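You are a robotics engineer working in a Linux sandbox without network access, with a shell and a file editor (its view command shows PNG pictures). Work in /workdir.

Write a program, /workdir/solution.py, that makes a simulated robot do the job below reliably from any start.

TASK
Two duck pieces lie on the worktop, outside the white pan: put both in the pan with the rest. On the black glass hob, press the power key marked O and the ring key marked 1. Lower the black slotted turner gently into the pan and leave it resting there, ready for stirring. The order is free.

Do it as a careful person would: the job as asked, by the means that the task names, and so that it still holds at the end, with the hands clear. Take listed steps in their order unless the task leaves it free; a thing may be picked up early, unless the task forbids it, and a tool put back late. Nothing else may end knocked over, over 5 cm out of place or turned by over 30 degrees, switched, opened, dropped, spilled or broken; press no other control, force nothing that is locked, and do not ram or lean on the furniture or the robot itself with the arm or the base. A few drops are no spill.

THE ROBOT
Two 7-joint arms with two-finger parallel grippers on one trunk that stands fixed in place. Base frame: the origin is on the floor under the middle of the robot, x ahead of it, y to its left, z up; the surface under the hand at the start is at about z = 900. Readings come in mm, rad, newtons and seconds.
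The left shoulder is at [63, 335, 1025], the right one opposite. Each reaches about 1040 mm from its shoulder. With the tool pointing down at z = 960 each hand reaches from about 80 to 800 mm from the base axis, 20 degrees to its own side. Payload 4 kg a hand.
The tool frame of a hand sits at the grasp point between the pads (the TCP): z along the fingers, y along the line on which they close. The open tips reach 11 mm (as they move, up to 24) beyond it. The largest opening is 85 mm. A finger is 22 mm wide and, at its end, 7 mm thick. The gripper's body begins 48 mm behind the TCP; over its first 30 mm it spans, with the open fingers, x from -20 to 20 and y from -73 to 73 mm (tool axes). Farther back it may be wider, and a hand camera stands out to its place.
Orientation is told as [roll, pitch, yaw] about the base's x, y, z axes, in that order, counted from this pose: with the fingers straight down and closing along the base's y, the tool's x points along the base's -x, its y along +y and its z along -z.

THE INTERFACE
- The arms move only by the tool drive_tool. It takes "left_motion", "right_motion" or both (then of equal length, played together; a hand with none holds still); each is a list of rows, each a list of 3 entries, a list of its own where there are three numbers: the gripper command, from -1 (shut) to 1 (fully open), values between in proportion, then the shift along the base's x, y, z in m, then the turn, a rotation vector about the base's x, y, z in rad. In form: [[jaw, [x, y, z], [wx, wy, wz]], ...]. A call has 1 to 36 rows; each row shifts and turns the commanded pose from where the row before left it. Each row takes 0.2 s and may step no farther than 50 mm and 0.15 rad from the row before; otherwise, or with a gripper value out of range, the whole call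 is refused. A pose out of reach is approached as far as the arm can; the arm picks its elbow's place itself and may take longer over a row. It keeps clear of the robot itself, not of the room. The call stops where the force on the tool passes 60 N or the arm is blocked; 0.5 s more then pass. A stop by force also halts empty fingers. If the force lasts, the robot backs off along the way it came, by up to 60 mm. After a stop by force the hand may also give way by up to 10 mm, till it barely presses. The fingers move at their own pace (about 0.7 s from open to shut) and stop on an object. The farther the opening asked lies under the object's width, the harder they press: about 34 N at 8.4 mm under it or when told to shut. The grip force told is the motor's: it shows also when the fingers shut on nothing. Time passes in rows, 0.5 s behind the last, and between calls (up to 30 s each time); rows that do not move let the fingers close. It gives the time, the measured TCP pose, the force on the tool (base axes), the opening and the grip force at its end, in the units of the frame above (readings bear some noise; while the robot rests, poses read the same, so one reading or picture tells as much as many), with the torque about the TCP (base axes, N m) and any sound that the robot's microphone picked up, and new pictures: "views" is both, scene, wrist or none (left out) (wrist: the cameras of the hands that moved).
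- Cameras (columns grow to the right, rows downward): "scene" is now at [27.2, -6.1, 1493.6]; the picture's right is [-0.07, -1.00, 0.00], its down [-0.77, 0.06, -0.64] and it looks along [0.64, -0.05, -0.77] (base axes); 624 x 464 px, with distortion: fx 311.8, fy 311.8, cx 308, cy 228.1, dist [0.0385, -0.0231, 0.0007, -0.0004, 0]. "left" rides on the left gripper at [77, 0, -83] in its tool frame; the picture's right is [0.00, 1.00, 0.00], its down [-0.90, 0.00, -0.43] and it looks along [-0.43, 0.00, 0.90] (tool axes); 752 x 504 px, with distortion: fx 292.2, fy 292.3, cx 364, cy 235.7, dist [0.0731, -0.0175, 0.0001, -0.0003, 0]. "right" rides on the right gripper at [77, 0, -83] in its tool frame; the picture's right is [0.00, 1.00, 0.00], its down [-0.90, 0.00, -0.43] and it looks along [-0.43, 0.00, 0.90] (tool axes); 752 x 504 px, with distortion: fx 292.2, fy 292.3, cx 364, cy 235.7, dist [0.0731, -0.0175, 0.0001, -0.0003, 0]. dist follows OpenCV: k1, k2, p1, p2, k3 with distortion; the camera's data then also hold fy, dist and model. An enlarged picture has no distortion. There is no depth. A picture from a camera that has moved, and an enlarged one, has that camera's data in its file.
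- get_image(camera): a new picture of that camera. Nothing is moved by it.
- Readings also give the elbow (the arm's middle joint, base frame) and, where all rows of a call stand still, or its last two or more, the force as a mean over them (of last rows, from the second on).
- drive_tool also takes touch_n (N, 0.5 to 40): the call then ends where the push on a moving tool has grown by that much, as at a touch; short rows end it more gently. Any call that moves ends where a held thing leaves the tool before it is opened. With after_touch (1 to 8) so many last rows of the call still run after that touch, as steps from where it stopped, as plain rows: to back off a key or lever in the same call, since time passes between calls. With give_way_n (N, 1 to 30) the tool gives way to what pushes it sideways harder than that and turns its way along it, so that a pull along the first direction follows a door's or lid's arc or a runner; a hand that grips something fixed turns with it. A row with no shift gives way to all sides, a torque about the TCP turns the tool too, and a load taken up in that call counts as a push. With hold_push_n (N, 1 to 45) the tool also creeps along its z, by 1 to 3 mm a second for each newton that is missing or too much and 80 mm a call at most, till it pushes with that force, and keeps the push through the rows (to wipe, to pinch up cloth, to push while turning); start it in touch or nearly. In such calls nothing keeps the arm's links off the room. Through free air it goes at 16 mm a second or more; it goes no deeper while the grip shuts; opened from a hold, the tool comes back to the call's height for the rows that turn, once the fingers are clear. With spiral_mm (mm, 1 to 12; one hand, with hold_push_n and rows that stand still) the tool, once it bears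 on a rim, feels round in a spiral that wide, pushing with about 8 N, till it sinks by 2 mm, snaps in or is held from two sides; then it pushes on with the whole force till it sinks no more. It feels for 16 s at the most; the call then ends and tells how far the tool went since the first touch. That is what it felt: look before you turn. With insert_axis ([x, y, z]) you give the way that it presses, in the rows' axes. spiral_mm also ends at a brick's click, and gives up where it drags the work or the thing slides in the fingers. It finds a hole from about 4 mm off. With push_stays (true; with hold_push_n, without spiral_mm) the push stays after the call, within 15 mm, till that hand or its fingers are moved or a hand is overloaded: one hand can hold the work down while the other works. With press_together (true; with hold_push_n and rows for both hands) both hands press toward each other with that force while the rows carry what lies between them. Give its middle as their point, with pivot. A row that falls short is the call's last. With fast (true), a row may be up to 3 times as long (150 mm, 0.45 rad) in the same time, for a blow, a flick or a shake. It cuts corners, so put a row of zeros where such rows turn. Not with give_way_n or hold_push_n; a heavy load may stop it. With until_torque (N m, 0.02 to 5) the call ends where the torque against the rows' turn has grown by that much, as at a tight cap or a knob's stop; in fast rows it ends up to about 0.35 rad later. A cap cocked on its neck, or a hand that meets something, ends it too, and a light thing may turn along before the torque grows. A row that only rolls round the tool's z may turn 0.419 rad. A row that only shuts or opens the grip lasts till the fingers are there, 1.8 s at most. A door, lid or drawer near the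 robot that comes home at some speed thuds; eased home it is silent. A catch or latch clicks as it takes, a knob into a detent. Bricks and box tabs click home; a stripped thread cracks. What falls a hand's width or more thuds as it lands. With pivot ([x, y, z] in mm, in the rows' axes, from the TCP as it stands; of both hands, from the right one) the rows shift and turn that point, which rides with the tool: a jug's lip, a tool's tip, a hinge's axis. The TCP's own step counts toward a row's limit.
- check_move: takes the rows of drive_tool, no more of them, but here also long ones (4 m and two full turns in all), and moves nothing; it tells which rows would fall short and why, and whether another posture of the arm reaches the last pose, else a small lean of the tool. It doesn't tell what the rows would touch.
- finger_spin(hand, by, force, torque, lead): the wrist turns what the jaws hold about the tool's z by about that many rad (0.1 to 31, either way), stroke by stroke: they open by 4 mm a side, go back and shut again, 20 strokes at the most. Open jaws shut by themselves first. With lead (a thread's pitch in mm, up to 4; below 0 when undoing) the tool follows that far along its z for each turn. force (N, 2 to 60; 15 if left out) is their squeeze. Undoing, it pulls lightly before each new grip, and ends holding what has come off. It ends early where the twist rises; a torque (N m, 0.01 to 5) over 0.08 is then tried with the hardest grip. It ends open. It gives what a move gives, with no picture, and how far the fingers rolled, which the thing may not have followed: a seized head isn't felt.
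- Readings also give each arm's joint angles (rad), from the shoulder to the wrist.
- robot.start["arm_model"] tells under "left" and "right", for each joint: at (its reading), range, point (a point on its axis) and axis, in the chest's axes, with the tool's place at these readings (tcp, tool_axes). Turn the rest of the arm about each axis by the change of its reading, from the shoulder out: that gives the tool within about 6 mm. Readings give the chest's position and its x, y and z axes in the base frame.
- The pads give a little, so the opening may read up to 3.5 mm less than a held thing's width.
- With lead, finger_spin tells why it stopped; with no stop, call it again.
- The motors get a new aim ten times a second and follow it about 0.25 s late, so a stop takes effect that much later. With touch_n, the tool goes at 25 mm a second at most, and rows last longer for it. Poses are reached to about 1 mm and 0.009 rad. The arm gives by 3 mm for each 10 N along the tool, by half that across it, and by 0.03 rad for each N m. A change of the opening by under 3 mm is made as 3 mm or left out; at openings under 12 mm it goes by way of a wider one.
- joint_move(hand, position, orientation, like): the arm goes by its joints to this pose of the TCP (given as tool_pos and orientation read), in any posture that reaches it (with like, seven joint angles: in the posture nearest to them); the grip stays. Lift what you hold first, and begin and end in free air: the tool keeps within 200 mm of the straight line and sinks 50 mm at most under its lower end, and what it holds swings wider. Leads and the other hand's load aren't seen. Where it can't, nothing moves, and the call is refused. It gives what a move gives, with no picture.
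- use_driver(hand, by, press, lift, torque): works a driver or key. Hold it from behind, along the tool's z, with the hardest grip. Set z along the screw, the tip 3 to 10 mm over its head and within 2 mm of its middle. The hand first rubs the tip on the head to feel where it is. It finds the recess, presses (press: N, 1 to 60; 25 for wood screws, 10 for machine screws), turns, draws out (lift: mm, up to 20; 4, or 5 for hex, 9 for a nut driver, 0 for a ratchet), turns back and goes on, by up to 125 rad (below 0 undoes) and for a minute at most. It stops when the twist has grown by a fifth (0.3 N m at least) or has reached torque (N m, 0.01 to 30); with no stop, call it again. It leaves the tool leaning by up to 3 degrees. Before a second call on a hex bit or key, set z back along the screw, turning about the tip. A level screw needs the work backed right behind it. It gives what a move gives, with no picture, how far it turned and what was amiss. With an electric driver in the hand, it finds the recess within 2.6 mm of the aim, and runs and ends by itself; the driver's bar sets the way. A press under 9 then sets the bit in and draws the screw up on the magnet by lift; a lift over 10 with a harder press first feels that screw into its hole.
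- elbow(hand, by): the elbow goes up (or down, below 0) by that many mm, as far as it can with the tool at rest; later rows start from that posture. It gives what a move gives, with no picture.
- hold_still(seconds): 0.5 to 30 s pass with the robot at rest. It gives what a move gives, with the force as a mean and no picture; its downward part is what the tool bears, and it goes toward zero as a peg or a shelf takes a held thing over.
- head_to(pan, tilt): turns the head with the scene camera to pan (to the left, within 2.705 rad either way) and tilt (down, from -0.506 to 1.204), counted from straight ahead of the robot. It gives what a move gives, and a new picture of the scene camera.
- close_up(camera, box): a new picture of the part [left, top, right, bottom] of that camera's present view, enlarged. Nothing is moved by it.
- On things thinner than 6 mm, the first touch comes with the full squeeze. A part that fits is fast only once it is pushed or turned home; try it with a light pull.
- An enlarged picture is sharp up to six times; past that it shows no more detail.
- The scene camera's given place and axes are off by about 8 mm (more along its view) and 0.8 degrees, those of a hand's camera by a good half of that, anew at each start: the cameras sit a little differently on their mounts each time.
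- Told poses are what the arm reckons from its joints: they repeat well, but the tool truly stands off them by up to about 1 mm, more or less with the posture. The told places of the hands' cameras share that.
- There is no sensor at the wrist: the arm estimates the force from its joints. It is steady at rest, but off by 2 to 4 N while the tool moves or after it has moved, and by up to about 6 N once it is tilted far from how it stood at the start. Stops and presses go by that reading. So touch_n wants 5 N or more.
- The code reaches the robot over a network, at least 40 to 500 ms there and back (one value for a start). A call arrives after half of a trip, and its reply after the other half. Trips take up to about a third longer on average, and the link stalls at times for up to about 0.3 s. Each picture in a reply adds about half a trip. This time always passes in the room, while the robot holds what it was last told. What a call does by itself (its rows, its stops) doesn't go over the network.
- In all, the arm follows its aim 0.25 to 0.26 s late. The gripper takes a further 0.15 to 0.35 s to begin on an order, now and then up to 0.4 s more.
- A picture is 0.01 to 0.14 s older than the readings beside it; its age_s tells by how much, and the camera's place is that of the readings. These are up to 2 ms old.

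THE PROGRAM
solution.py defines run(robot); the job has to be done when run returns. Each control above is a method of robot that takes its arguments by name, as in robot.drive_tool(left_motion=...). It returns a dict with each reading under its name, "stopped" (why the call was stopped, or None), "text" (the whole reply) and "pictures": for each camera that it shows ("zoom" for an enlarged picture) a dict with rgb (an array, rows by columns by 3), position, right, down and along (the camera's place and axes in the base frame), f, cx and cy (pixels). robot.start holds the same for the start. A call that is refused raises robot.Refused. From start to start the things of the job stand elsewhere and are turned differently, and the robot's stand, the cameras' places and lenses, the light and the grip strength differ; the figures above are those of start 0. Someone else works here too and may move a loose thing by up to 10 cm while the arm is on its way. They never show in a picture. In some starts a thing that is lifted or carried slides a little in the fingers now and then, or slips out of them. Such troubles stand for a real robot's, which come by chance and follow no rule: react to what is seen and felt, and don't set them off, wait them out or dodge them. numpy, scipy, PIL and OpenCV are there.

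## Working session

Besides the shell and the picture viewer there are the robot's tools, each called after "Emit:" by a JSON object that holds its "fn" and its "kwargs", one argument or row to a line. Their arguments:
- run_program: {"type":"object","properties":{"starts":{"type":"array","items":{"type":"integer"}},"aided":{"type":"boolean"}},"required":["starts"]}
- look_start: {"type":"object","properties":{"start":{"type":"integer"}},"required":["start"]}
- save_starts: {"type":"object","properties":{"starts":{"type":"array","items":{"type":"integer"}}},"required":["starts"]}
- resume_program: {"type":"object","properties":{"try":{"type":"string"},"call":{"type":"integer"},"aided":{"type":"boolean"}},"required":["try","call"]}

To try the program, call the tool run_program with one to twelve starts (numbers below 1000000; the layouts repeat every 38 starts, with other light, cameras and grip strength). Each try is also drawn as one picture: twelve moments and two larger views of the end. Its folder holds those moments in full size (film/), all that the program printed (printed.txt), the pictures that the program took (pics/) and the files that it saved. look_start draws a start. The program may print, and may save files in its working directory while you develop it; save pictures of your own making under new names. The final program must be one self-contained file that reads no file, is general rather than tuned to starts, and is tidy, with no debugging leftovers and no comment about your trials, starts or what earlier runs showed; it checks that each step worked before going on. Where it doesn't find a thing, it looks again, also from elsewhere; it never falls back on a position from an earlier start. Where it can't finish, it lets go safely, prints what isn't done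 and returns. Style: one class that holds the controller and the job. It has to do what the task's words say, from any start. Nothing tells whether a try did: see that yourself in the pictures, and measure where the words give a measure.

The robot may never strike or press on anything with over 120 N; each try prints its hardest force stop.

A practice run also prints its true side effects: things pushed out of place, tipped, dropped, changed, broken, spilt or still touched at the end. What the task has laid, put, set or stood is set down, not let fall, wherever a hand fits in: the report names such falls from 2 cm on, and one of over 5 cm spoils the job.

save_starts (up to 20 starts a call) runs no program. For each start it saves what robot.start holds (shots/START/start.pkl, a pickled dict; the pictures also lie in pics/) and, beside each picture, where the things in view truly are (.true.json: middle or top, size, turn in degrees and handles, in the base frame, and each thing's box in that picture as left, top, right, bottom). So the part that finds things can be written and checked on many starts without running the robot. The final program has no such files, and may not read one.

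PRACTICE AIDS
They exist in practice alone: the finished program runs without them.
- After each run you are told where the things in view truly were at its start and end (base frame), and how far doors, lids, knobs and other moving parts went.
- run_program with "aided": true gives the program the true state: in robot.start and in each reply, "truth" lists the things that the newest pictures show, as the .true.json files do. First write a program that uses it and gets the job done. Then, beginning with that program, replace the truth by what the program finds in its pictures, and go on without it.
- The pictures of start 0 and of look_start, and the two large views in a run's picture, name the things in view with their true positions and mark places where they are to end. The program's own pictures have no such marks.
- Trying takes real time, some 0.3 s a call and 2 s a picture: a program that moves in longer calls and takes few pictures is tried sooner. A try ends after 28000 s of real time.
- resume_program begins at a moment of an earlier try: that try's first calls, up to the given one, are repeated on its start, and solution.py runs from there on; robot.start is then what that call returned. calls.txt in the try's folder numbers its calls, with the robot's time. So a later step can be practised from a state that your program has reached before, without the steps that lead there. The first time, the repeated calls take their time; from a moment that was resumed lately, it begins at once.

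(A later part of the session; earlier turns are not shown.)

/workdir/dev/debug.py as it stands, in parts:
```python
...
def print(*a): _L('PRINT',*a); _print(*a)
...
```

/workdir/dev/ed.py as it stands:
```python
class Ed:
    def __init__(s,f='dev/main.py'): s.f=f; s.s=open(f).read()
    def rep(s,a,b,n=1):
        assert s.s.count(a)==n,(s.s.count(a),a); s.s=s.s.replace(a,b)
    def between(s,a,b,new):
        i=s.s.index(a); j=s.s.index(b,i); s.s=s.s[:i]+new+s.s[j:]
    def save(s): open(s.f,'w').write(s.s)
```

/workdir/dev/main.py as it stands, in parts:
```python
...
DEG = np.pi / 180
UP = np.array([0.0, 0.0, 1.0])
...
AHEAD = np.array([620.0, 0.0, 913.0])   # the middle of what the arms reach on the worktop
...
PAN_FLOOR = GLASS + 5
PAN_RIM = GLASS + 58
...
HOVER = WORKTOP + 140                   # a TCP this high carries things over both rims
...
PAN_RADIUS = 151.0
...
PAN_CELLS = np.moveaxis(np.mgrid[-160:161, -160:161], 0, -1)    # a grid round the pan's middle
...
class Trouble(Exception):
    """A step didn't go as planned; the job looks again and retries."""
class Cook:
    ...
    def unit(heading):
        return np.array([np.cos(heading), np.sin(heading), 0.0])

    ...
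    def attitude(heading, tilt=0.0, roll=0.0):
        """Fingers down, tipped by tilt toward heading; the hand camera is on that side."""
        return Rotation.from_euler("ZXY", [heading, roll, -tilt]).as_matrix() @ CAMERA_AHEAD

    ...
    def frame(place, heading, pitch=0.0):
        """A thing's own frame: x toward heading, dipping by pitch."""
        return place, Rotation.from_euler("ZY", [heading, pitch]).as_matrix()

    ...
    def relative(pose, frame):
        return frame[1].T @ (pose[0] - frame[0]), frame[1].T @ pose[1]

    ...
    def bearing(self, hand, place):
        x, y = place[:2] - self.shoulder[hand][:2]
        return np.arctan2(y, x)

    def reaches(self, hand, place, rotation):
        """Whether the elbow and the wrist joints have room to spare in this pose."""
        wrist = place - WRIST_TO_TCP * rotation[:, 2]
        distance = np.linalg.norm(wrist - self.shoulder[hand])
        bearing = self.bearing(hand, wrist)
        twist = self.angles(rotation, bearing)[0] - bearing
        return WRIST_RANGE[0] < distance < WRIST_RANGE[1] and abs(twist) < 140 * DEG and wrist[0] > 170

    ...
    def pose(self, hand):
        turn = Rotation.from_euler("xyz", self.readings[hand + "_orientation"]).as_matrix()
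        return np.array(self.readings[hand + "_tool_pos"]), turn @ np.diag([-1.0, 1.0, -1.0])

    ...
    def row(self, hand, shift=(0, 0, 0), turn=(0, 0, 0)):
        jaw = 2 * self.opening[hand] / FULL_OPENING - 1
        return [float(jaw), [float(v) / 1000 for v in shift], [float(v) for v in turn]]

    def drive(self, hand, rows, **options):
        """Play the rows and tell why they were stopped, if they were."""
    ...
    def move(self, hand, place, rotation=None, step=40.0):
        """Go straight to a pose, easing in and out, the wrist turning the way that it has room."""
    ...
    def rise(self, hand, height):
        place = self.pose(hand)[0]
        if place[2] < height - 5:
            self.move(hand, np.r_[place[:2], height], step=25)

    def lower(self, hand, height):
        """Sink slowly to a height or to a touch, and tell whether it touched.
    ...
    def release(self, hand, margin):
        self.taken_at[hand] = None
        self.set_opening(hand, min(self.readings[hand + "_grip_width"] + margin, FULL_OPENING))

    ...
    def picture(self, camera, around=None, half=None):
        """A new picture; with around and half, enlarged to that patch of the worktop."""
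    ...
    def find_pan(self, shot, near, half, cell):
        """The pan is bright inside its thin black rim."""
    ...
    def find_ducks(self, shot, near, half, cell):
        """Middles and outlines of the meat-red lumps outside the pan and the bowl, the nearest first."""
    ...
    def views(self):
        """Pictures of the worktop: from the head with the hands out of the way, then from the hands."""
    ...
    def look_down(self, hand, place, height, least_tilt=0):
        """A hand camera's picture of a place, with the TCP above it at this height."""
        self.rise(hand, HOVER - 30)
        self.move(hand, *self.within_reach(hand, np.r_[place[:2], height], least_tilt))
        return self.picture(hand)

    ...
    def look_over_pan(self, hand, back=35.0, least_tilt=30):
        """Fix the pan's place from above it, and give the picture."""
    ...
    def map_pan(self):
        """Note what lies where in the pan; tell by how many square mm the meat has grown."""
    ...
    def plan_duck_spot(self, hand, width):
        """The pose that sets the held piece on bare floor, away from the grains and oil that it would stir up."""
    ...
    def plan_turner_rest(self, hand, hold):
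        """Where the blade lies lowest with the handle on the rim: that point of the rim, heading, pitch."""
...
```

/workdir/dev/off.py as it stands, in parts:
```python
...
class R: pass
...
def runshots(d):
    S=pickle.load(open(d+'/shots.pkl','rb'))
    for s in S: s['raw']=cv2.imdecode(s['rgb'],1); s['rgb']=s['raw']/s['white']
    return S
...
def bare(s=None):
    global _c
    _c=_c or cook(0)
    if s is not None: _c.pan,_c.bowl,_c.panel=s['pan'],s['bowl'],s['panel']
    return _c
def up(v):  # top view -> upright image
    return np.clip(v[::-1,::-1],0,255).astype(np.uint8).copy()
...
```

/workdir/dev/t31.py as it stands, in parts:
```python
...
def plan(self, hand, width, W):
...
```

```bash
cd /workdir && python3 - <<'E'
import sys; sys.path.insert(0,'dev')
from ed import Ed
e=Ed()
e.between('    def lower(self','    def reach_down','''    def lower(self, hand, height, near_enough=-np.inf):
        """Sink slowly to a height or to a touch, and tell whether it touched.

        The force is only an estimate, so a touch counts when it is felt twice at the same height,
        or once if it is near enough to the goal.
        """
        felt_at = np.inf
        for _ in range(8):
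            drop = self.pose(hand)[0][2] - height
            count = int(np.ceil(drop / 1.6))
            if count < 1:
                break
            touched = self.drive(hand, [self.row(hand, -UP * drop / count)] * min(count, 36), touch_n=5.5)
            reached = self.pose(hand)[0][2]
            if touched and (felt_at - reached < 2 or reached - height < near_enough):
                return True
            if touched:
                felt_at = reached
            elif count <= 36:
                break
        return False

''')
e.rep('''    def look_over_pan(self, hand, back=35.0, least_tilt=30):
        """Fix the pan's place from above it, and give the picture."""
        place = self.pan - back * self.unit(self.bearing(hand, self.pan))
        shot = self.look_down(hand, place, PAN_RIM + 125, least_tilt)
''','''    def look_over_pan(self, hand, back=35.0, least_tilt=30, height=PAN_RIM + 125):
        """Fix the pan's place with the TCP this far back from its middle, and give the picture."""
        place = self.pan - back * self.unit(self.bearing(hand, self.pan))
        shot = self.look_down(hand, place, height, least_tilt)
''')
e.between('    def plan_duck_spot','    def next_duck','''    def plan_duck_spot(self, hand, width):
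        """The pose that sets the held piece on bare floor, away from the grains and oil that it would stir up.

        A fingertip that lands on other meat would be pushed aside, so the fingers need room too.
        """
        taken = self.meat | (np.linalg.norm(PAN_CELLS, axis=2) > 112)
        crowd = 3 * taken + self.loose + 0.6 * np.exp(-ndimage.distance_transform_edt(~taken) / 3)
        x, y = np.mgrid[-50:51, -50:51]
        plans = []
        for twist in range(-60, 61, 15):
            heading = self.bearing(hand, self.pan) + twist * DEG
            along, across = x * np.cos(heading) + y * np.sin(heading), y * np.cos(heading) - x * np.sin(heading)
            piece = (along / 22) ** 2 + (across / (width / 2 + 4)) ** 2 < 1
            fingers = (np.abs(along + 2) < 15) & (np.abs(across) < width / 2 + 11)
            overlap = cv2.filter2D(crowd, -1, np.maximum(1.3 * piece, fingers))
            hollows = (overlap == ndimage.minimum_filter(overlap, 15)) & ~taken
            for cell, tilt in product(zip(*np.nonzero(hollows)), range(15, 51, 5)):
                rotation = self.attitude(heading, tilt * DEG)
                place = np.r_[self.pan[:2] + PAN_CELLS[cell], PAN_FLOOR + 21] - 11 * rotation[:, 2]
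                if self.reaches(hand, np.r_[place[:2], HOVER - 30], rotation):
                    plans.append((overlap[cell] + 3 * tilt + 0.3 * abs(twist), (place, rotation)))
        if not plans:
            raise Trouble("the pan is out of reach")
        return min(plans, key=lambda plan: plan[0])[1]

    def place_duck(self, hand, width):
        """See from outside the rim that the pan is still there, then go in low and set the piece down."""
        mapped = self.pan
        self.look_over_pan(hand, back=PAN_RADIUS + 50, least_tilt=45, height=HOVER)
        if np.linalg.norm(self.pan - mapped) < 20:
            self.pan = mapped
        place, rotation = self.plan_duck_spot(hand, width)
        toward_rim = max(np.linalg.norm((place - self.pan)[:2]) - 45, 0)
        self.move(hand, place + (32 + toward_rim / 2) * UP, rotation, step=25)
        self.lower(hand, place[2], near_enough=12)
        self.release(hand, 10)
        self.rise(hand, HOVER - 30)

''')
e.rep('''        """Where a piece lies outside the pan, if one is seen, and a close look that hasn't missed it yet."""
        for shot in self.views():
            for centre, _ in self.find_ducks(shot, AHEAD - (70, 0, 0), (380, 520), 2):
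''','''        """Where a piece lies outside the pan, if one is seen, and a close look that hasn't missed it yet.

        The thicker piece goes first, while there is most room in the pan.
        """
        for shot in self.views():
            ducks = self.find_ducks(shot, AHEAD - (70, 0, 0), (380, 520), 2)
            for centre, _ in sorted(ducks, key=lambda duck: -min(cv2.minAreaRect(duck[1])[1])):
''')
e.save()
E
awk 'length>120' dev/main.py; python3 -m pyflakes dev/main.py 2>&1 | head
cat > dev/t34.py <<'E'
from off import *
import time
# regression: arrival check, duck spots and turner rest with the fuller mask
for f in sorted(glob.glob('runs/018*/shots.pkl')+glob.glob('runs/02[56]*/shots.pkl')):
    d=f[:-10]
    S=runshots(d)
    maps=[s for s in S if s['caller'].startswith('look_over_pan') and not s['gripper'][3]]
    c=bare(maps[0]); c.main='right'; c.meat=None; out=[]
    for s in maps:
        c.pan=c.find_pan(s,s['pan'],(290,290),1.5)[1]
        c.look_over_pan=lambda h,s=s: s
        g=c.map_pan(); t=time.process_time(); p,R=c.plan_duck_spot('right',30 if not out else 20); t=time.process_time()-t
        out.append((g,tuple(int(v) for v in (p+11*R[:,2]-c.pan)[:2])))
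    hold=c.relative((np.array([-45,0,925.])-16*c.attitude(0,37*DEG)[:,2]*[1,1,0],c.attitude(0,37*DEG)),c.frame(np.array([0,0,900.]),0))
    rim,hd,pitch=c.plan_turner_rest('right',hold)
    old=[l for l in open(d+'/log.txt') if 'plan_turner_rest' in l]
    print(d[5:],out,'%.1fs'%t,rim.round()[:2],'%.2f %.2f'%(hd,pitch),'| old',old[-1].split('->')[1].split('cpu')[0] if old else '')
E
python3 dev/t34.py
```

```text
python3.13: No module named pyflakes
018_start38 [(0, (-22, -15)), (1066, (36, -22)), (921, (-22, 12))] 0.1s [-147.  -34.] 0.22 0.16 | old  ([-147,-33,0] 0.22 0.16) 
018_start41 [(0, (-24, -16)), (768, (-23, -23)), (1023, (-24, 6))] 0.1s [-147.  -35.] 0.23 0.16 | old  ([-147,-34,0] 0.23 0.16) 
018_start44 [(0, (-31, -26)), (994, (13, -38)), (830, (-30, 2))] 0.1s [-147.  -35.] 0.24 0.16 | old  ([-147,-35,0] 0.23 0.16) 
018_start47 [(0, (-26, -18)), (1184, (9, -43)), (948, (-24, 12))] 0.1s [-147.  -36.] 0.24 0.16 | old  ([-147,-35,0] 0.23 0.16) 
018_start48 [(0, (-28, -19)), (828, (12, -35)), (1013, (-28, 3))] 0.1s [-145.  -42.] 0.28 0.16 | old  ([-145,-42,0] 0.28 0.16) 
018_start52 [(0, (-30, -31)), (999, (13, -37)), (662, (-27, 6))] 0.1s [-144.  -46.] 0.31 0.16 | old  ([-144,-46,0] 0.31 0.16) 
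018_start53 [(0, (-30, -20)), (926, (-27, 4)), (1074, (-29, 3))] 0.1s [-149.  -26.] 0.17 0.16 | old  ([-149,-25,0] 0.17 0.16) 
018_start55 [(0, (-30, -26)), (1275, (-27, 3)), (794, (-29, 2))] 0.1s [-144.  -45.] 0.30 0.16 | old  ([-144,-45,0] 0.30 0.16) 
018_start56 [(0, (-31, -26)), (878, (-29, -1)), (1338, (11, -35))] 0.1s [-147.  -32.] 0.22 0.16 | old  ([-147,-32,0] 0.22 0.16) 
018_start58 [(0, (-27, -18)), (802, (-27, 6)), (1041, (-28, 4))] 0.1s [-144.  -45.] 0.30 0.16 | old  ([-144,-45,0] 0.30 0.16) 
018_start60 [(0, (-29, -18)), (1101, (10, -38)), (1031, (-27, 4))] 0.1s [-149.  -26.] 0.18 0.16 | old  ([-149,-26,0] 0.17 0.16) 
018_start61 [(0, (-27, -17)), (755, (-28, 2)), (1134, (-25, 4))] 0.1s [-144.  -45.] 0.31 0.16 | old  ([-144,-45,0] 0.30 0.16) 
025_start105 [(0, (-28, -19)), (911, (-30, 2)), (1021, (28, -26))] 0.1s [-147.  -36.] 0.24 0.16 | old  ([-147,-36,0] 0.24 0.16) 
025_start64 [(0, (-27, -18)), (815, (-27, -2)), (1188, (40, -25))] 0.1s [-144.  -45.] 0.30 0.16 | old  ([-144,-45,0] 0.30 0.16) 
025_start77 [(0, (-27, -18)), (1054, (17, -35)), (850, (-24, 11))] 0.1s [-147.  -33.] 0.22 0.16 | old  ([-147,-33,0] 0.22 0.16) 
025_start80 [(0, (-28, -19)), (1056, (-26, -22)), (813, (-27, 5))] 0.1s [-147.  -36.] 0.24 0.16 | old  ([-147,-36,0] 0.24 0.16) 
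025_start83 [(0, (-31, -21)), (848, (-29, -25)), (1054, (53, -27))] 0.1s [-149.  -27.] 0.18 0.16 | old  ([-149,-26,0] 0.17 0.16) 
025_start86 [(0, (-27, -18)), (1041, (-24, -24)), (892, (-27, 2))] 0.1s [-145.  -42.] 0.28 0.16 | old  ([-145,-42,0] 0.28 0.16) 
025_start89 [(0, (-27, -17)), (731, (-27, 1))] 0.1s [-147.  -36.] 0.24 0.16 | old  ([-147,-35,0] 0.24 0.16) 
025_start92 [(0, (-31, -20)), (1282, (-29, 0)), (0, (-30, 0)), (1029, (-30, 0))] 0.1s [-149.  -26.] 0.18 0.16 | old  ([-149,-25,0] 0.17 0.16) 
026_start80 [(0, (-31, -26)), (1086, (14, -36)), (863, (-26, 5))] 0.1s [-147.  -36.] 0.24 0.16 | old  ([-147,-36,0] 0.24 0.16) 
026_start83 [(0, (-32, -21)), (903, (-29, -25)), (1168, (-29, 8))] 0.1s [-149.  -27.] 0.18 0.16 | old  ([-149,-26,0] 0.17 0.16) 
026_start86 [(0, (-27, -19)), (1165, (-24, -25)), (1040, (-25, 3))] 0.1s [-145.  -42.] 0.28 0.16 | old  ([-145,-42,0] 0.28 0.16) 
026_start89 [(0, (-27, -17)), (1011, (34, -24)), (888, (-27, 5))] 0.1s [-147.  -36.] 0.24 0.16 | old  ([-147,-35,0] 0.24 0.16) 
026_start92 [(0, (-31, -20)), (1271, (-29, 3)), (934, (-28, 4))] 0.1s [-149.  -26.] 0.18 0.16 | old  ([-149,-25,0] 0.17 0.16) 
```

```bash
cd /workdir && cat dev/main.py dev/debug.py > solution.py
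```

```text
(no output)
```

Emit:
{"fn": "run_program", "kwargs": {
  "starts": [90,81,105,86,92,78,68,77],
  "aided": true
}}

```text
start 90: the program ran to its end; ended at 330 s after 153 calls; force stops 0; side effects: none; picture: runs/035_start90/film.png
truly, at the start (base frame, mm): duck piece middle [267.0, 287.0, 914.0], turned 146.0 degrees; shallow casserole pan middle [785.0, -108.0, 934.0], turned -90.0 degrees; duck piece middle [473.0, -237.0, 912.0], turned 66.0 degrees; hob power key middle [524.0, 10.0, 905.0], slid to -0.0 (shut 0.0, open 2.0); left zone key middle [524.0, -140.0, 905.0], slid to -0.0 (shut 0.0, open 2.0); slotted turner middle [703.0, 202.0, 916.0], turned 179.0 degrees; minus key middle [524.0, -35.0, 905.0], slid to -0.0 (shut 0.0, open 2.0); middle zone key middle [524.0, -195.0, 905.0], slid to -0.0 (shut 0.0, open 2.0); plus key middle [524.0, -75.0, 905.0], slid to -0.0 (shut 0.0, open 2.0); right zone key middle [524.0, -250.0, 905.0], slid to -0.0 (shut 0.0, open 2.0); steel mixing bowl middle [615.0, 400.0, 950.0], turned -90.0 degrees; duck piece middle [684.0, -44.0, 924.0], turned -90.0 degrees; duck piece middle [714.0, -5.0, 924.0], turned -90.0 degrees
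truly, at the end (base frame, mm): duck piece middle [815.0, -130.0, 928.0], turned 79.0 degrees; shallow casserole pan middle [785.0, -108.0, 934.0], turned -90.0 degrees; duck piece middle [764.0, -126.0, 922.0], turned 100.0 degrees; hob power key middle [524.0, 10.0, 905.0], slid to -0.0 (shut 0.0, open 2.0); left zone key middle [524.0, -140.0, 905.0], slid to -0.0 (shut 0.0, open 2.0); slotted turner middle [736.0, -112.0, 956.0], turned 18.0 degrees; measuring jug middle [600.0, 715.0, 972.0], turned -102.0 degrees; steel mixing bowl middle [615.0, 400.0, 950.0], turned -90.0 degrees; wire skimmer middle [676.0, -562.0, 916.0], turned -114.0 degrees; whisk middle [650.0, 570.0, 927.0], turned 178.0 degrees; spoon rest middle [643.0, -325.0, 915.0], turned -89.0 degrees; kettle switch middle [739.0, 730.0, 938.0], turned to 0.0 degrees (shut 0.0, open 14.0); right zone key middle [524.0, -250.0, 905.0], slid to -0.0 (shut 0.0, open 2.0); trivet middle [600.0, -850.0, 909.0], turned -90.0 degrees; kettle lid middle [842.0, 689.0, 1115.0], turned to -0.0 degrees (shut 0.0, open 82.0); kettle middle [820.0, 671.0, 1014.0], turned -140.0 degrees
truly, parts that move: hob power key slides from 0 (shut) to 2 (open) mm: -0 at the start, -0 to 1.2 on the way, -0 at the end; left zone key slides from 0 (shut) to 2 (open) mm: -0 at the start, -0 to 1.2 on the way, -0 at the end; minus key slides from 0 (shut) to 2 (open) mm: -0 at the start, -0 to -0 on the way, -0 at the end; middle zone key slides from 0 (shut) to 2 (open) mm: -0 at the start, -0 to -0 on the way, -0 at the end; plus key slides from 0 (shut) to 2 (open) mm: -0 at the start, -0 to -0 on the way, -0 at the end; right zone key slides from 0 (shut) to 2 (open) mm: -0 at the start, -0 to -0 on the way, -0 at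 the end; kettle switch turns from 0 (shut) to 14 (open) degrees: 0 at the start, 0 to 0 on the way, 0 at the end; kettle lid turns from 0 (shut) to 82 (open) degrees: -0 at the start, -0 to -0 on the way, -0 at the end
Duck piece: it slipped out of the fingers
All done.

start 81: the program ran to its end; ended at 212 s after 109 calls; force stops 0; side effects: none; picture: runs/035_start81/film.png
truly, at the start (base frame, mm): duck piece middle [432.0, -17.0, 914.0], turned -6.0 degrees; shallow casserole pan middle [835.0, -158.0, 934.0], turned -90.0 degrees; duck piece middle [509.0, -271.0, 912.0], turned -95.0 degrees; hob power key middle [574.0, -40.0, 905.0], slid to -0.0 (shut 0.0, open 2.0); left zone key middle [574.0, -190.0, 905.0], slid to -0.0 (shut 0.0, open 2.0); slotted turner middle [703.0, 103.0, 916.0], turned 1.0 degrees; minus key middle [574.0, -85.0, 905.0], slid to -0.0 (shut 0.0, open 2.0); plus key middle [574.0, -125.0, 905.0], slid to -0.0 (shut 0.0, open 2.0); duck piece middle [734.0, -94.0, 924.0], turned -90.0 degrees; duck piece middle [764.0, -55.0, 924.0], turned -90.0 degrees; duck piece middle [756.0, -91.0, 920.0], turned -90.0 degrees; middle zone key middle [574.0, -245.0, 905.0], slid to -0.0 (shut 0.0, open 2.0); steel mixing bowl middle [665.0, 350.0, 950.0], turned -90.0 degrees; duck piece middle [771.0, -82.0, 920.0], turned -90.0 degrees; duck piece middle [795.0, -46.0, 925.0], turned -90.0 degrees; duck piece middle [751.0, -155.0, 919.0], turned -90.0 degrees
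truly, at the end (base frame, mm): duck piece middle [863.0, -181.0, 924.0], turned 16.0 degrees; shallow casserole pan middle [835.0, -158.0, 934.0], turned -90.0 degrees; duck piece middle [804.0, -170.0, 923.0], turned -117.0 degrees; hob power key middle [574.0, -40.0, 905.0], slid to -0.0 (shut 0.0, open 2.0); left zone key middle [574.0, -190.0, 905.0], slid to -0.0 (shut 0.0, open 2.0); slotted turner middle [786.0, -167.0, 955.0], turned 13.0 degrees; measuring jug middle [650.0, 665.0, 972.0], turned -102.0 degrees; steel mixing bowl middle [665.0, 350.0, 950.0], turned -90.0 degrees; wire skimmer middle [726.0, -612.0, 916.0], turned -114.0 degrees; whisk middle [700.0, 520.0, 927.0], turned 178.0 degrees; right zone key middle [574.0, -300.0, 905.0], slid to -0.0 (shut 0.0, open 2.0); spoon rest middle [693.0, -375.0, 915.0], turned -89.0 degrees; kettle switch middle [789.0, 680.0, 938.0], turned to 0.0 degrees (shut 0.0, open 14.0); middle zone key middle [574.0, -245.0, 905.0], slid to -0.0 (shut 0.0, open 2.0); top pan drawer unit pan drawer middle [589.0, -400.0, 776.0], slid to 0.0 (shut 0.0, open 635.0)
truly, parts that move: hob power key slides from 0 (shut) to 2 (open) mm: -0 at the start, -0 to 1.5 on the way, -0 at the end; left zone key slides from 0 (shut) to 2 (open) mm: -0 at the start, -0 to 1.4 on the way, -0 at the end; minus key slides from 0 (shut) to 2 (open) mm: -0 at the start, -0 to -0 on the way, -0 at the end; plus key slides from 0 (shut) to 2 (open) mm: -0 at the start, -0 to -0 on the way, -0 at the end; middle zone key slides from 0 (shut) to 2 (open) mm: -0 at the start, -0 to -0 on the way, -0 at the end; kettle switch turns from 0 (shut) to 14 (open) degrees: 0 at the start, 0 to 0 on the way, 0 at the end; right zone key slides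 from 0 (shut) to 2 (open) mm: -0 at the start, -0 to -0 on the way, -0 at the end; top pan drawer unit pan drawer slides from 0 (shut) to 635 (open) mm: 0 at the start, 0 to 0 on the way, 0 at the end
All done.

start 105: the program ran to its end; ended at 228 s after 110 calls; force stops 0; side effects: none; picture: runs/035_start105/film.png
truly, at the start (base frame, mm): duck piece middle [283.0, 111.0, 914.0], turned 101.0 degrees; shallow casserole pan middle [785.0, -158.0, 934.0], turned -90.0 degrees; duck piece middle [286.0, -57.0, 912.0], turned -156.0 degrees; hob power key middle [524.0, -40.0, 905.0], slid to -0.0 (shut 0.0, open 2.0); left zone key middle [524.0, -190.0, 905.0], slid to -0.0 (shut 0.0, open 2.0); slotted turner middle [687.0, 186.0, 916.0], turned 5.0 degrees; plus key middle [524.0, -125.0, 905.0], slid to -0.0 (shut 0.0, open 2.0); middle zone key middle [524.0, -245.0, 905.0], slid to -0.0 (shut 0.0, open 2.0); minus key middle [524.0, -85.0, 905.0], slid to -0.0 (shut 0.0, open 2.0); right zone key middle [524.0, -300.0, 905.0], slid to -0.0 (shut 0.0, open 2.0); duck piece middle [680.0, -184.0, 921.0], turned -90.0 degrees; duck piece middle [684.0, -94.0, 924.0], turned -90.0 degrees; duck piece middle [695.0, -238.0, 921.0], turned -90.0 degrees; duck piece middle [701.0, -155.0, 919.0], turned -90.0 degrees; duck piece middle [705.0, -201.0, 923.0], turned -90.0 degrees; duck piece middle [706.0, -91.0, 920.0], turned -90.0 degrees
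truly, at the end (base frame, mm): duck piece middle [808.0, -189.0, 924.0], turned 77.0 degrees; shallow casserole pan middle [785.0, -158.0, 934.0], turned -90.0 degrees; duck piece middle [764.0, -173.0, 924.0], turned 132.0 degrees; hob power key middle [524.0, -40.0, 905.0], slid to -0.0 (shut 0.0, open 2.0); left zone key middle [524.0, -190.0, 905.0], slid to -0.0 (shut 0.0, open 2.0); slotted turner middle [740.0, -161.0, 954.0], turned 19.0 degrees; measuring jug middle [600.0, 665.0, 972.0], turned -102.0 degrees; wire skimmer middle [676.0, -612.0, 916.0], turned -114.0 degrees; whisk middle [650.0, 520.0, 927.0], turned 178.0 degrees; steel mixing bowl middle [615.0, 350.0, 950.0], turned -90.0 degrees; spoon rest middle [643.0, -375.0, 915.0], turned -89.0 degrees; right zone key middle [524.0, -300.0, 905.0], slid to -0.0 (shut 0.0, open 2.0); kettle switch middle [739.0, 680.0, 938.0], turned to 0.0 degrees (shut 0.0, open 14.0); kettle lid middle [842.0, 639.0, 1115.0], turned to -0.0 degrees (shut 0.0, open 82.0); middle zone key middle [524.0, -245.0, 905.0], slid to -0.0 (shut 0.0, open 2.0); kettle middle [820.0, 621.0, 1014.0], turned -140.0 degrees
truly, parts that move: hob power key slides from 0 (shut) to 2 (open) mm: -0 at the start, -0 to 1.2 on the way, -0 at the end; left zone key slides from 0 (shut) to 2 (open) mm: -0 at the start, -0 to 1.4 on the way, -0 at the end; plus key slides from 0 (shut) to 2 (open) mm: -0 at the start, -0 to -0 on the way, -0 at the end; middle zone key slides from 0 (shut) to 2 (open) mm: -0 at the start, -0 to -0 on the way, -0 at the end; minus key slides from 0 (shut) to 2 (open) mm: -0 at the start, -0 to -0 on the way, -0 at the end; right zone key slides from 0 (shut) to 2 (open) mm: -0 at the start, -0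 to -0 on the way, -0 at the end; kettle switch turns from 0 (shut) to 14 (open) degrees: 0 at the start, 0 to 0 on the way, 0 at the end; kettle lid turns from 0 (shut) to 82 (open) degrees: -0 at the start, -0 to -0 on the way, -0 at the end
All done.

start 86: the program ran to its end; ended at 298 s after 144 calls; force stops 0; side effects: none; picture: runs/035_start86/film.png
truly, at the start (base frame, mm): duck piece middle [472.0, 304.0, 914.0], turned -122.0 degrees; shallow casserole pan middle [836.0, -108.0, 934.0], turned -90.0 degrees; duck piece middle [391.0, -273.0, 912.0], turned 118.0 degrees; hob power key middle [574.0, 10.0, 905.0], slid to -0.0 (shut 0.0, open 2.0); left zone key middle [574.0, -140.0, 905.0], slid to -0.0 (shut 0.0, open 2.0); slotted turner middle [804.0, 157.0, 916.0], turned -175.0 degrees; middle zone key middle [574.0, -195.0, 905.0], slid to -0.0 (shut 0.0, open 2.0); right zone key middle [574.0, -250.0, 905.0], slid to -0.0 (shut 0.0, open 2.0); plus key middle [574.0, -75.0, 905.0], slid to -0.0 (shut 0.0, open 2.0); minus key middle [574.0, -35.0, 905.0], slid to -0.0 (shut 0.0, open 2.0); duck piece middle [730.0, -133.0, 921.0], turned -90.0 degrees; duck piece middle [745.0, -188.0, 921.0], turned -90.0 degrees; spoon rest middle [693.0, -325.0, 915.0], turned -89.0 degrees; duck piece middle [751.0, -104.0, 919.0], turned -90.0 degrees; duck piece middle [734.0, -43.0, 924.0], turned -90.0 degrees; duck piece middle [755.0, -151.0, 923.0], turned -90.0 degrees
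truly, at the end (base frame, mm): duck piece middle [852.0, -135.0, 925.0], turned -91.0 degrees; shallow casserole pan middle [836.0, -108.0, 934.0], turned -90.0 degrees; duck piece middle [814.0, -124.0, 924.0], turned 139.0 degrees; hob power key middle [574.0, 10.0, 905.0], slid to -0.0 (shut 0.0, open 2.0); left zone key middle [574.0, -140.0, 905.0], slid to -0.0 (shut 0.0, open 2.0); slotted turner middle [786.0, -116.0, 954.0], turned 21.0 degrees; measuring jug middle [650.0, 715.0, 972.0], turned -102.0 degrees; steel mixing bowl middle [665.0, 400.0, 950.0], turned -90.0 degrees; whisk middle [700.0, 570.0, 927.0], turned 178.0 degrees; wire skimmer middle [727.0, -562.0, 916.0], turned -114.0 degrees; right zone key middle [574.0, -250.0, 905.0], slid to -0.0 (shut 0.0, open 2.0); spoon rest middle [693.0, -325.0, 915.0], turned -89.0 degrees; trivet middle [650.0, -850.0, 909.0], turned -90.0 degrees; kettle switch middle [789.0, 730.0, 938.0], turned to 0.0 degrees (shut 0.0, open 14.0)
truly, parts that move: hob power key slides from 0 (shut) to 2 (open) mm: -0 at the start, -0 to 1.1 on the way, -0 at the end; left zone key slides from 0 (shut) to 2 (open) mm: -0 at the start, -0 to 1.4 on the way, -0 at the end; middle zone key slides from 0 (shut) to 2 (open) mm: -0 at the start, -0 to -0 on the way, -0 at the end; right zone key slides from 0 (shut) to 2 (open) mm: -0 at the start, -0 to -0 on the way, -0 at the end; plus key slides from 0 (shut) to 2 (open) mm: -0 at the start, -0 to -0 on the way, -0 at the end; minus key slides from 0 (shut) to 2 (open) mm: -0 at the start, -0 to -0 on the way, -0 at the end; kettle switch turns from 0 (shut) to 14 (open) degrees: 0 at the start, 0 to 0 on the way, 0 at the end; top drawer unit drawer slides from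 0 (shut) to 635 (open) mm: 0 at the start, 0 to 0 on the way, 0 at the end
Turner: it slipped out of the fingers
All done.

start 92: the program ran to its end; ended at 243 s after 132 calls; force stops 0; side effects: none; picture: runs/035_start92/film.png
truly, at the start (base frame, mm): duck piece middle [368.0, -16.0, 914.0], turned 47.0 degrees; shallow casserole pan middle [785.0, -208.0, 934.0], turned -90.0 degrees; duck piece middle [448.0, -199.0, 912.0], turned 25.0 degrees; hob power key middle [524.0, -90.0, 905.0], slid to -0.0 (shut 0.0, open 2.0); left zone key middle [524.0, -240.0, 905.0], slid to -0.0 (shut 0.0, open 2.0); slotted turner middle [658.0, 117.0, 916.0], turned -2.0 degrees; middle zone key middle [524.0, -295.0, 905.0], slid to -0.0 (shut 0.0, open 2.0); right zone key middle [524.0, -350.0, 905.0], slid to -0.0 (shut 0.0, open 2.0); plus key middle [524.0, -175.0, 905.0], slid to -0.0 (shut 0.0, open 2.0); minus key middle [524.0, -135.0, 905.0], slid to -0.0 (shut 0.0, open 2.0); duck piece middle [680.0, -234.0, 921.0], turned -90.0 degrees; spoon rest middle [643.0, -425.0, 915.0], turned -89.0 degrees; duck piece middle [695.0, -288.0, 921.0], turned -90.0 degrees; duck piece middle [705.0, -251.0, 923.0], turned -90.0 degrees; duck piece middle [701.0, -205.0, 919.0], turned -90.0 degrees; duck piece middle [684.0, -144.0, 924.0], turned -90.0 degrees
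truly, at the end (base frame, mm): duck piece middle [807.0, -243.0, 926.0], turned 84.0 degrees; shallow casserole pan middle [785.0, -208.0, 934.0], turned -90.0 degrees; duck piece middle [760.0, -224.0, 923.0], turned 40.0 degrees; hob power key middle [524.0, -90.0, 905.0], slid to -0.0 (shut 0.0, open 2.0); left zone key middle [524.0, -240.0, 905.0], slid to -0.0 (shut 0.0, open 2.0); slotted turner middle [735.0, -213.0, 955.0], turned 12.0 degrees; measuring jug middle [600.0, 615.0, 972.0], turned -102.0 degrees; right zone key middle [524.0, -350.0, 905.0], slid to -0.0 (shut 0.0, open 2.0); wire skimmer middle [676.0, -662.0, 916.0], turned -114.0 degrees; whisk middle [650.0, 470.0, 927.0], turned 178.0 degrees; spoon rest middle [643.0, -425.0, 915.0], turned -89.0 degrees; kettle switch middle [739.0, 630.0, 938.0], turned to 0.0 degrees (shut 0.0, open 14.0); steel mixing bowl middle [615.0, 300.0, 950.0], turned -90.0 degrees; middle zone key middle [524.0, -295.0, 905.0], slid to -0.0 (shut 0.0, open 2.0); kettle lid middle [842.0, 589.0, 1115.0], turned to -0.0 degrees (shut 0.0, open 82.0); top pan drawer unit pan drawer middle [539.0, -450.0, 776.0], slid to 0.0 (shut 0.0, open 635.0)
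truly, parts that move: hob power key slides from 0 (shut) to 2 (open) mm: -0 at the start, -0 to 1.4 on the way, -0 at the end; left zone key slides from 0 (shut) to 2 (open) mm: -0 at the start, -0 to 1.4 on the way, -0 at the end; middle zone key slides from 0 (shut) to 2 (open) mm: -0 at the start, -0 to -0 on the way, -0 at the end; right zone key slides from 0 (shut) to 2 (open) mm: -0 at the start, -0 to -0 on the way, -0 at the end; plus key slides from 0 (shut) to 2 (open) mm: -0 at the start, -0 to -0 on the way, -0 at the end; minus key slides from 0 (shut) to 2 (open) mm: -0 at the start, -0 to -0 on the way, -0 at the end; kettle switch turns from 0 (shut) to 14 (open) degrees: 0 at the start, 0 to 0 on the way, 0 at the end; kettle lid turns from 0 (shut) to 82 (open) degrees: -0 at the start, -0 to -0 on the way, -0 at the end
Duck piece: it slipped out of the fingers
All done.

start 78: the program ran to its end; ended at 233 s after 113 calls; force stops 0; side effects: duck piece was let fall 4 cm into its place; picture: runs/035_start78/film.png
truly, at the start (base frame, mm): duck piece middle [373.0, -64.0, 914.0], turned 92.0 degrees; shallow casserole pan middle [835.0, -108.0, 934.0], turned -90.0 degrees; duck piece middle [315.0, 53.0, 912.0], turned 174.0 degrees; hob power key middle [574.0, 10.0, 905.0], slid to -0.0 (shut 0.0, open 2.0); left zone key middle [574.0, -140.0, 905.0], slid to -0.0 (shut 0.0, open 2.0); slotted turner middle [576.0, 157.0, 916.0], turned 3.0 degrees; middle zone key middle [574.0, -195.0, 905.0], slid to -0.0 (shut 0.0, open 2.0); right zone key middle [574.0, -250.0, 905.0], slid to -0.0 (shut 0.0, open 2.0); plus key middle [574.0, -75.0, 905.0], slid to -0.0 (shut 0.0, open 2.0); minus key middle [574.0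, -35.0, 905.0], slid to -0.0 (shut 0.0, open 2.0); duck piece middle [730.0, -134.0, 921.0], turned -90.0 degrees; spoon rest middle [693.0, -325.0, 915.0], turned -89.0 degrees; duck piece middle [745.0, -188.0, 921.0], turned -90.0 degrees; duck piece middle [755.0, -151.0, 923.0], turned -90.0 degrees; duck piece middle [751.0, -105.0, 919.0], turned -90.0 degrees; duck piece middle [734.0, -44.0, 924.0], turned -90.0 degrees
truly, at the end (base frame, mm): duck piece middle [889.0, -144.0, 927.0], turned 28.0 degrees; shallow casserole pan middle [835.0, -108.0, 934.0], turned -90.0 degrees; hob power key middle [574.0, 10.0, 905.0], slid to -0.0 (shut 0.0, open 2.0); left zone key middle [574.0, -140.0, 905.0], slid to -0.0 (shut 0.0, open 2.0); slotted turner middle [787.0, -123.0, 955.0], turned 17.0 degrees; measuring jug middle [650.0, 715.0, 972.0], turned -102.0 degrees; steel mixing bowl middle [665.0, 400.0, 950.0], turned -90.0 degrees; whisk middle [700.0, 570.0, 927.0], turned 178.0 degrees; wire skimmer middle [726.0, -562.0, 916.0], turned -114.0 degrees; right zone key middle [574.0, -250.0, 905.0], slid to -0.0 (shut 0.0, open 2.0); spoon rest middle [693.0, -325.0, 915.0], turned -89.0 degrees; trivet middle [650.0, -850.0, 909.0], turned -90.0 degrees; kettle switch middle [789.0, 730.0, 938.0], turned to 0.0 degrees (shut 0.0, open 14.0)
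truly, parts that move: hob power key slides from 0 (shut) to 2 (open) mm: -0 at the start, -0 to 1.5 on the way, -0 at the end; left zone key slides from 0 (shut) to 2 (open) mm: -0 at the start, -0 to 1.1 on the way, -0 at the end; middle zone key slides from 0 (shut) to 2 (open) mm: -0 at the start, -0 to -0 on the way, -0 at the end; right zone key slides from 0 (shut) to 2 (open) mm: -0 at the start, -0 to -0 on the way, -0 at the end; plus key slides from 0 (shut) to 2 (open) mm: -0 at the start, -0 to -0 on the way, -0 at the end; minus key slides from 0 (shut) to 2 (open) mm: -0 at the start, -0 to -0 on the way, -0 at the end; kettle switch turns from 0 (shut) to 14 (open) degrees: 0 at the start, 0 to 0 on the way, 0 at the end; top drawer unit drawer slides from 0 (shut) to 635 (open) mm: 0 at the start, 0 to 0 on the way, 0 at the end
Duck piece: it slipped out of the fingers
All done.

start 68: the program ran to its end; ended at 328 s after 159 calls; force stops 0; side effects: none; picture: runs/035_start68/film.png
truly, at the start (base frame, mm): duck piece middle [367.0, -180.0, 914.0], turned 124.0 degrees; shallow casserole pan middle [835.0, -158.0, 934.0], turned -90.0 degrees; duck piece middle [362.0, -274.0, 912.0], turned -40.0 degrees; hob power key middle [574.0, -40.0, 905.0], slid to -0.0 (shut 0.0, open 2.0); left zone key middle [574.0, -190.0, 905.0], slid to -0.0 (shut 0.0, open 2.0); slotted turner middle [627.0, 189.0, 916.0], turned -177.0 degrees; minus key middle [574.0, -85.0, 905.0], slid to -0.0 (shut 0.0, open 2.0); plus key middle [574.0, -125.0, 905.0], slid to -0.0 (shut 0.0, open 2.0); middle zone key middle [574.0, -245.0, 905.0], slid to -0.0 (shut 0.0, open 2.0); right zone key middle [574.0, -300.0, 905.0], slid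 to -0.0 (shut 0.0, open 2.0); duck piece middle [734.0, -94.0, 924.0], turned -90.0 degrees; duck piece middle [764.0, -55.0, 924.0], turned -90.0 degrees; duck piece middle [756.0, -91.0, 920.0], turned -90.0 degrees; steel mixing bowl middle [665.0, 350.0, 950.0], turned -90.0 degrees; duck piece middle [771.0, -82.0, 920.0], turned -90.0 degrees; duck piece middle [795.0, -46.0, 925.0], turned -90.0 degrees
truly, at the end (base frame, mm): duck piece middle [869.0, -179.0, 927.0], turned 87.0 degrees; shallow casserole pan middle [835.0, -158.0, 934.0], turned -90.0 degrees; duck piece middle [812.0, -171.0, 924.0], turned -96.0 degrees; hob power key middle [574.0, -40.0, 905.0], slid to -0.0 (shut 0.0, open 2.0); left zone key middle [574.0, -190.0, 905.0], slid to -0.0 (shut 0.0, open 2.0); slotted turner middle [786.0, -164.0, 957.0], turned 13.0 degrees; measuring jug middle [650.0, 665.0, 972.0], turned -102.0 degrees; steel mixing bowl middle [665.0, 350.0, 950.0], turned -90.0 degrees; wire skimmer middle [726.0, -612.0, 916.0], turned -114.0 degrees; whisk middle [700.0, 520.0, 927.0], turned 178.0 degrees; right zone key middle [574.0, -300.0, 905.0], slid to -0.0 (shut 0.0, open 2.0); spoon rest middle [693.0, -375.0, 915.0], turned -89.0 degrees; kettle switch middle [789.0, 680.0, 938.0], turned to 0.0 degrees (shut 0.0, open 14.0); middle zone key middle [574.0, -245.0, 905.0], slid to -0.0 (shut 0.0, open 2.0); top pan drawer unit pan drawer middle [589.0, -400.0, 776.0], slid to 0.0 (shut 0.0, open 635.0)
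truly, parts that move: hob power key slides from 0 (shut) to 2 (open) mm: -0 at the start, -0 to 1.5 on the way, -0 at the end; left zone key slides from 0 (shut) to 2 (open) mm: -0 at the start, -0 to 1.2 on the way, -0 at the end; minus key slides from 0 (shut) to 2 (open) mm: -0 at the start, -0 to -0 on the way, -0 at the end; plus key slides from 0 (shut) to 2 (open) mm: -0 at the start, -0 to -0 on the way, -0 at the end; middle zone key slides from 0 (shut) to 2 (open) mm: -0 at the start, -0 to -0 on the way, -0 at the end; right zone key slides from 0 (shut) to 2 (open) mm: -0 at the start, -0 to -0 on the way, -0 at the end; kettle switch turns from 0 (shut) to 14 (open) degrees: 0 at the start, 0 to 0 on the way, 0 at the end; top pan drawer unit pan drawer slides from 0 (shut) to 635 (open) mm: 0 at the start, 0 to 0 on the way, 0 at the end
Turner: it slipped out of the fingers
Turner: it slipped out of the fingers
All done.

start 77: the program ran to its end; ended at 207 s after 110 calls; force stops 0; side effects: none; picture: runs/035_start77/film.png
truly, at the start (base frame, mm): duck piece middle [359.0, 72.0, 914.0], turned -92.0 degrees; shallow casserole pan middle [835.0, -158.0, 934.0], turned -90.0 degrees; duck piece middle [417.0, 100.0, 912.0], turned -91.0 degrees; hob power key middle [574.0, -40.0, 905.0], slid to -0.0 (shut 0.0, open 2.0); left zone key middle [574.0, -190.0, 905.0], slid to -0.0 (shut 0.0, open 2.0); slotted turner middle [691.0, 109.0, 916.0], turned -6.0 degrees; middle zone key middle [574.0, -245.0, 905.0], slid to -0.0 (shut 0.0, open 2.0); right zone key middle [574.0, -300.0, 905.0], slid to -0.0 (shut 0.0, open 2.0); plus key middle [574.0, -125.0, 905.0], slid to -0.0 (shut 0.0, open 2.0); spoon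 rest middle [693.0, -375.0, 915.0], turned -89.0 degrees; duck piece middle [755.0, -201.0, 923.0], turned -90.0 degrees; duck piece middle [751.0, -155.0, 919.0], turned -90.0 degrees; duck piece middle [734.0, -94.0, 924.0], turned -90.0 degrees; duck piece middle [769.0, -255.0, 924.0], turned -90.0 degrees
truly, at the end (base frame, mm): duck piece middle [896.0, -185.0, 918.0], turned 171.0 degrees; shallow casserole pan middle [835.0, -158.0, 934.0], turned -90.0 degrees; duck piece middle [823.0, -179.0, 924.0], turned -136.0 degrees; hob power key middle [574.0, -40.0, 905.0], slid to -0.0 (shut 0.0, open 2.0); left zone key middle [574.0, -190.0, 905.0], slid to -0.0 (shut 0.0, open 2.0); slotted turner middle [786.0, -170.0, 955.0], turned 13.0 degrees; measuring jug middle [650.0, 665.0, 972.0], turned -102.0 degrees; steel mixing bowl middle [665.0, 350.0, 950.0], turned -90.0 degrees; wire skimmer middle [726.0, -612.0, 916.0], turned -114.0 degrees; whisk middle [700.0, 520.0, 927.0], turned 178.0 degrees; right zone key middle [574.0, -300.0, 905.0], slid to -0.0 (shut 0.0, open 2.0); spoon rest middle [693.0, -375.0, 915.0], turned -89.0 degrees; kettle switch middle [789.0, 680.0, 938.0], turned to 0.0 degrees (shut 0.0, open 14.0); middle zone key middle [574.0, -245.0, 905.0], slid to -0.0 (shut 0.0, open 2.0); top pan drawer unit pan drawer middle [589.0, -400.0, 776.0], slid to 0.0 (shut 0.0, open 635.0)
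truly, parts that move: hob power key slides from 0 (shut) to 2 (open) mm: -0 at the start, -0 to 1.4 on the way, -0 at the end; left zone key slides from 0 (shut) to 2 (open) mm: -0 at the start, -0 to 1.4 on the way, -0 at the end; middle zone key slides from 0 (shut) to 2 (open) mm: -0 at the start, -0 to -0 on the way, -0 at the end; right zone key slides from 0 (shut) to 2 (open) mm: -0 at the start, -0 to -0 on the way, -0 at the end; plus key slides from 0 (shut) to 2 (open) mm: -0 at the start, -0 to -0 on the way, -0 at the end; kettle switch turns from 0 (shut) to 14 (open) degrees: 0 at the start, 0 to 0 on the way, 0 at the end; top pan drawer unit pan drawer slides from 0 (shut) to 635 (open) mm: 0 at the start, 0 to 0 on the way, 0 at the end; top drawer unit drawer slides from 0 (shut) to 635 (open) mm: 0 at the start, 0 to 0 on the way, 0 at the end
All done.
```

```bash
cd /workdir && cp dev/main.py solution.py && for s in 78 90 81 105 86 92 68 77; do echo "== $s"; python3 - $s <<'E'
import sys,re
L=open(f'runs/035_start{sys.argv[1]}/log.txt').read().split('\n')
on=False
for i,l in enumerate(L):
    l=re.sub(r' q \[[^]]*\]| rt\d+| cpu.*| F \[[^]]*\]','',l)
    if 'pick_turner' in l or 'find_turner' in l: break
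    if 'place_duck' in l or 'PRINT' in l or 'left the' in l or 'plan_duck_spot' in l or ('find_pan ' in l and 'plan_duck_spot' in L[i+1]): print(l[:105])
    elif 'rise/move' in l and 'close_lightly' in L[i-1]+L[i-2]: print(l[:105])
E
done
```

```text
== 78
30 64s r rise/move 6 [317.5, 53.3, 1011.0] w 30.4 g 6.9  
   find_pan (shot6) -> (0.35 [830,-111,963] 0.00)
   plan_duck_spot (right) -> ([804,-130,941] R(16,25,0))
33 73s r place_duck/move 10 [803.1, -129.3, 972.4] w 26.2 g 0.0 stopped in row 10 (right hand): the held 
PRINT Duck piece: it slipped out of the fingers
34 73s r rise/move 5 [803.1, -129.1, 980.0] w 26.2 g 0.1 stopped in row 1 (right hand): the held thing le
58 121s r rise/move 6 [370.5, -66.9, 1010.6] w 19.9 g 6.6  
   find_pan (shot11) -> (0.35 [830,-111,963] 0.00)
   plan_duck_spot (right) -> ([865,-134,939] R(-14,40,0))
61 127s r place_duck/move 12 [864.1, -134.1, 970.7] w 19.9 g 7.1  
62 132s r place_duck/lower 20 [863.8, -133.8, 938.7] w 19.9 g 6.9  
== 90
28 61s r rise/move 6 [474.2, -234.0, 934.4] w 31.3 g 0.1 stopped in row 2 (right hand): the held thing le
PRINT Duck piece: it slipped out of the fingers
49 103s r rise/move 6 [497.7, -130.1, 1006.5] w 30.4 g 5.3  
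   find_pan (shot9) -> (0.35 [785,-104,963] 0.00)
   plan_duck_spot (right) -> ([754,-129,942] R(-12,15,0))
52 110s r place_duck/move 9 [754.3, -129.0, 974.1] w 30.4 g 5.5  
53 115s r place_duck/lower 21 [754.4, -128.5, 942.0] w 30.0 g 4.5  
79 166s r rise/move 6 [265.9, 282.9, 1010.9] w 22.1 g 6.6  
   find_pan (shot14) -> (0.35 [785,-104,963] 0.00)
   plan_duck_spot (right) -> ([794,-144,941] R(48,25,0))
82 174s r place_duck/move 11 [793.3, -144.8, 972.7] w 22.1 g 6.5  
83 179s r place_duck/lower 20 [793.4, -144.9, 945.8] w 22.1 g 6.4 stopped in row 20 (right hand): the for
== 81
26 54s r rise/move 6 [509.4, -270.4, 1010.4] w 30.7 g 6.6  
   find_pan (shot6) -> (0.38 [834,-156,963] 0.00)
   plan_duck_spot (right) -> ([803,-177,941] R(13,20,0))
29 60s r place_duck/move 10 [802.3, -178.0, 973.2] w 30.7 g 6.4  
30 64s r place_duck/lower 20 [802.5, -177.0, 941.1] w 30.7 g 6.6  
53 105s r rise/move 6 [435.3, -10.2, 1010.8] w 20.1 g 6.1  
   find_pan (shot11) -> (0.35 [834,-156,963] 0.00)
   plan_duck_spot (right) -> ([842,-199,939] R(58,40,0))
56 112s r place_duck/move 11 [841.6, -199.2, 970.3] w 20.1 g 6.4  
57 116s r place_duck/lower 20 [842.5, -199.3, 941.0] w 20.1 g 6.2  
== 105
26 59s r rise/move 6 [286.8, -58.0, 1010.5] w 31.2 g 3.3  
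   find_pan (shot6) -> (0.36 [784,-159,963] 0.00)
   plan_duck_spot (right) -> ([760,-175,942] R(14,15,0))
29 66s r place_duck/move 10 [759.2, -174.3, 973.7] w 31.2 g 3.5  
30 71s r place_duck/lower 21 [758.9, -173.9, 942.6] w 31.2 g 3.4  
54 114s r rise/move 6 [280.1, 111.1, 1010.9] w 20.5 g 6.5  
   find_pan (shot11) -> (0.36 [785,-159,963] 0.00)
   plan_duck_spot (right) -> ([796,-197,941] R(59,30,0))
57 121s r place_duck/move 11 [796.4, -197.0, 972.0] w 20.5 g 6.4  
58 126s r place_duck/lower 20 [796.1, -197.4, 942.3] w 20.5 g 6.3 stopped in row 20 (right hand): the for
== 86
26 55s r close_lightly/set_opening 2 [390.4, -277.1, 924.9] w 30.8 g 5.5 stopped in row 2 (right hand): t
27 57s r rise/move 6 [390.2, -276.5, 1010.2] w 30.8 g 5.8  
   find_pan (shot6) -> (0.40 [838,-111,963] 0.00)
   plan_duck_spot (right) -> ([806,-130,941] R(16,25,0))
30 63s r place_duck/move 10 [805.9, -130.2, 973.2] w 30.8 g 5.2  
31 68s r place_duck/lower 21 [806.1, -129.4, 943.6] w 30.8 g 5.4 stopped in row 21 (right hand): the forc
55 111s r rise/move 6 [468.9, 295.6, 1009.4] w 20.7 g 4.7  
   find_pan (shot11) -> (0.39 [836,-111,963] 0.00)
   plan_duck_spot (right) -> ([844,-155,939] R(61,45,0))
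58 118s r place_duck/move 11 [843.7, -155.2, 970.4] w 20.7 g 4.5  
59 123s r place_duck/lower 20 [844.3, -155.2, 938.5] w 20.7 g 4.8  
== 92
28 55s r rise/move 6 [452.0, -199.4, 973.7] w 38.8 g 1.3 stopped in row 4 (right hand): the held thing le
PRINT Duck piece: it slipped out of the fingers
48 88s r rise/move 6 [456.4, -196.5, 1010.9] w 33.2 g 5.0  
   find_pan (shot9) -> (0.37 [791,-206,963] 0.00)
   plan_duck_spot (right) -> ([758,-224,942] R(10,15,0))
51 93s r place_duck/move 10 [759.2, -224.6, 974.2] w 33.2 g 5.2  
52 98s r place_duck/lower 21 [759.0, -224.2, 940.6] w 33.2 g 5.3  
75 135s r rise/move 6 [369.3, -14.0, 1009.2] w 20.0 g 7.9  
   find_pan (shot14) -> (0.36 [791,-206,963] 0.00)
   plan_duck_spot (right) -> ([795,-248,941] R(55,25,0))
78 141s r place_duck/move 11 [795.9, -247.9, 973.6] w 20.0 g 7.7  
79 145s r place_duck/lower 21 [795.8, -248.0, 954.1] w 20.0 g 7.3 stopped in row 15 (right hand): the for
80 146s r place_duck/lower 9 [796.6, -247.8, 952.4] w 20.0 g 7.9 stopped in row 6 (right hand): the force
== 68
26 56s r rise/move 6 [365.2, -271.2, 1010.2] w 29.5 g 8.4  
   find_pan (shot6) -> (0.25 [832,-160,963] 0.00)
   plan_duck_spot (right) -> ([809,-175,941] R(13,25,0))
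29 63s r place_duck/move 10 [808.9, -175.3, 973.3] w 29.5 g 8.1  
30 68s r place_duck/lower 21 [809.5, -174.6, 942.1] w 29.5 g 8.1  
54 109s r rise/move 6 [365.6, -179.2, 1009.8] w 20.0 g 4.5  
   find_pan (shot11) -> (0.26 [830,-162,963] 0.00)
   plan_duck_spot (right) -> ([847,-199,939] R(58,45,0))
57 117s r place_duck/move 11 [845.3, -198.7, 971.3] w 20.0 g 4.8  
58 122s r place_duck/lower 21 [845.8, -198.9, 940.6] w 20.0 g 4.4 stopped in row 21 (right hand): the for
== 77
28 57s r rise/move 6 [422.7, 101.2, 1010.4] w 30.7 g 6.3  
   find_pan (shot6) -> (0.35 [836,-160,963] 0.00)
   plan_duck_spot (right) -> ([807,-178,941] R(13,25,0))
31 63s r place_duck/move 10 [807.2, -178.5, 972.7] w 30.7 g 6.2  
32 67s r place_duck/lower 20 [807.6, -178.0, 943.4] w 30.7 g 5.9 stopped in row 20 (right hand): the forc
54 104s r rise/move 6 [363.2, 73.0, 1010.2] w 20.9 g 3.8  
   find_pan (shot11) -> (0.33 [836,-162,963] 0.00)
   plan_duck_spot (right) -> ([867,-181,939] R(-17,40,0))
57 110s r place_duck/move 12 [868.3, -182.1, 971.2] w 20.9 g 3.8  
58 115s r place_duck/lower 20 [868.0, -181.9, 941.3] w 20.9 g 4.0  
```

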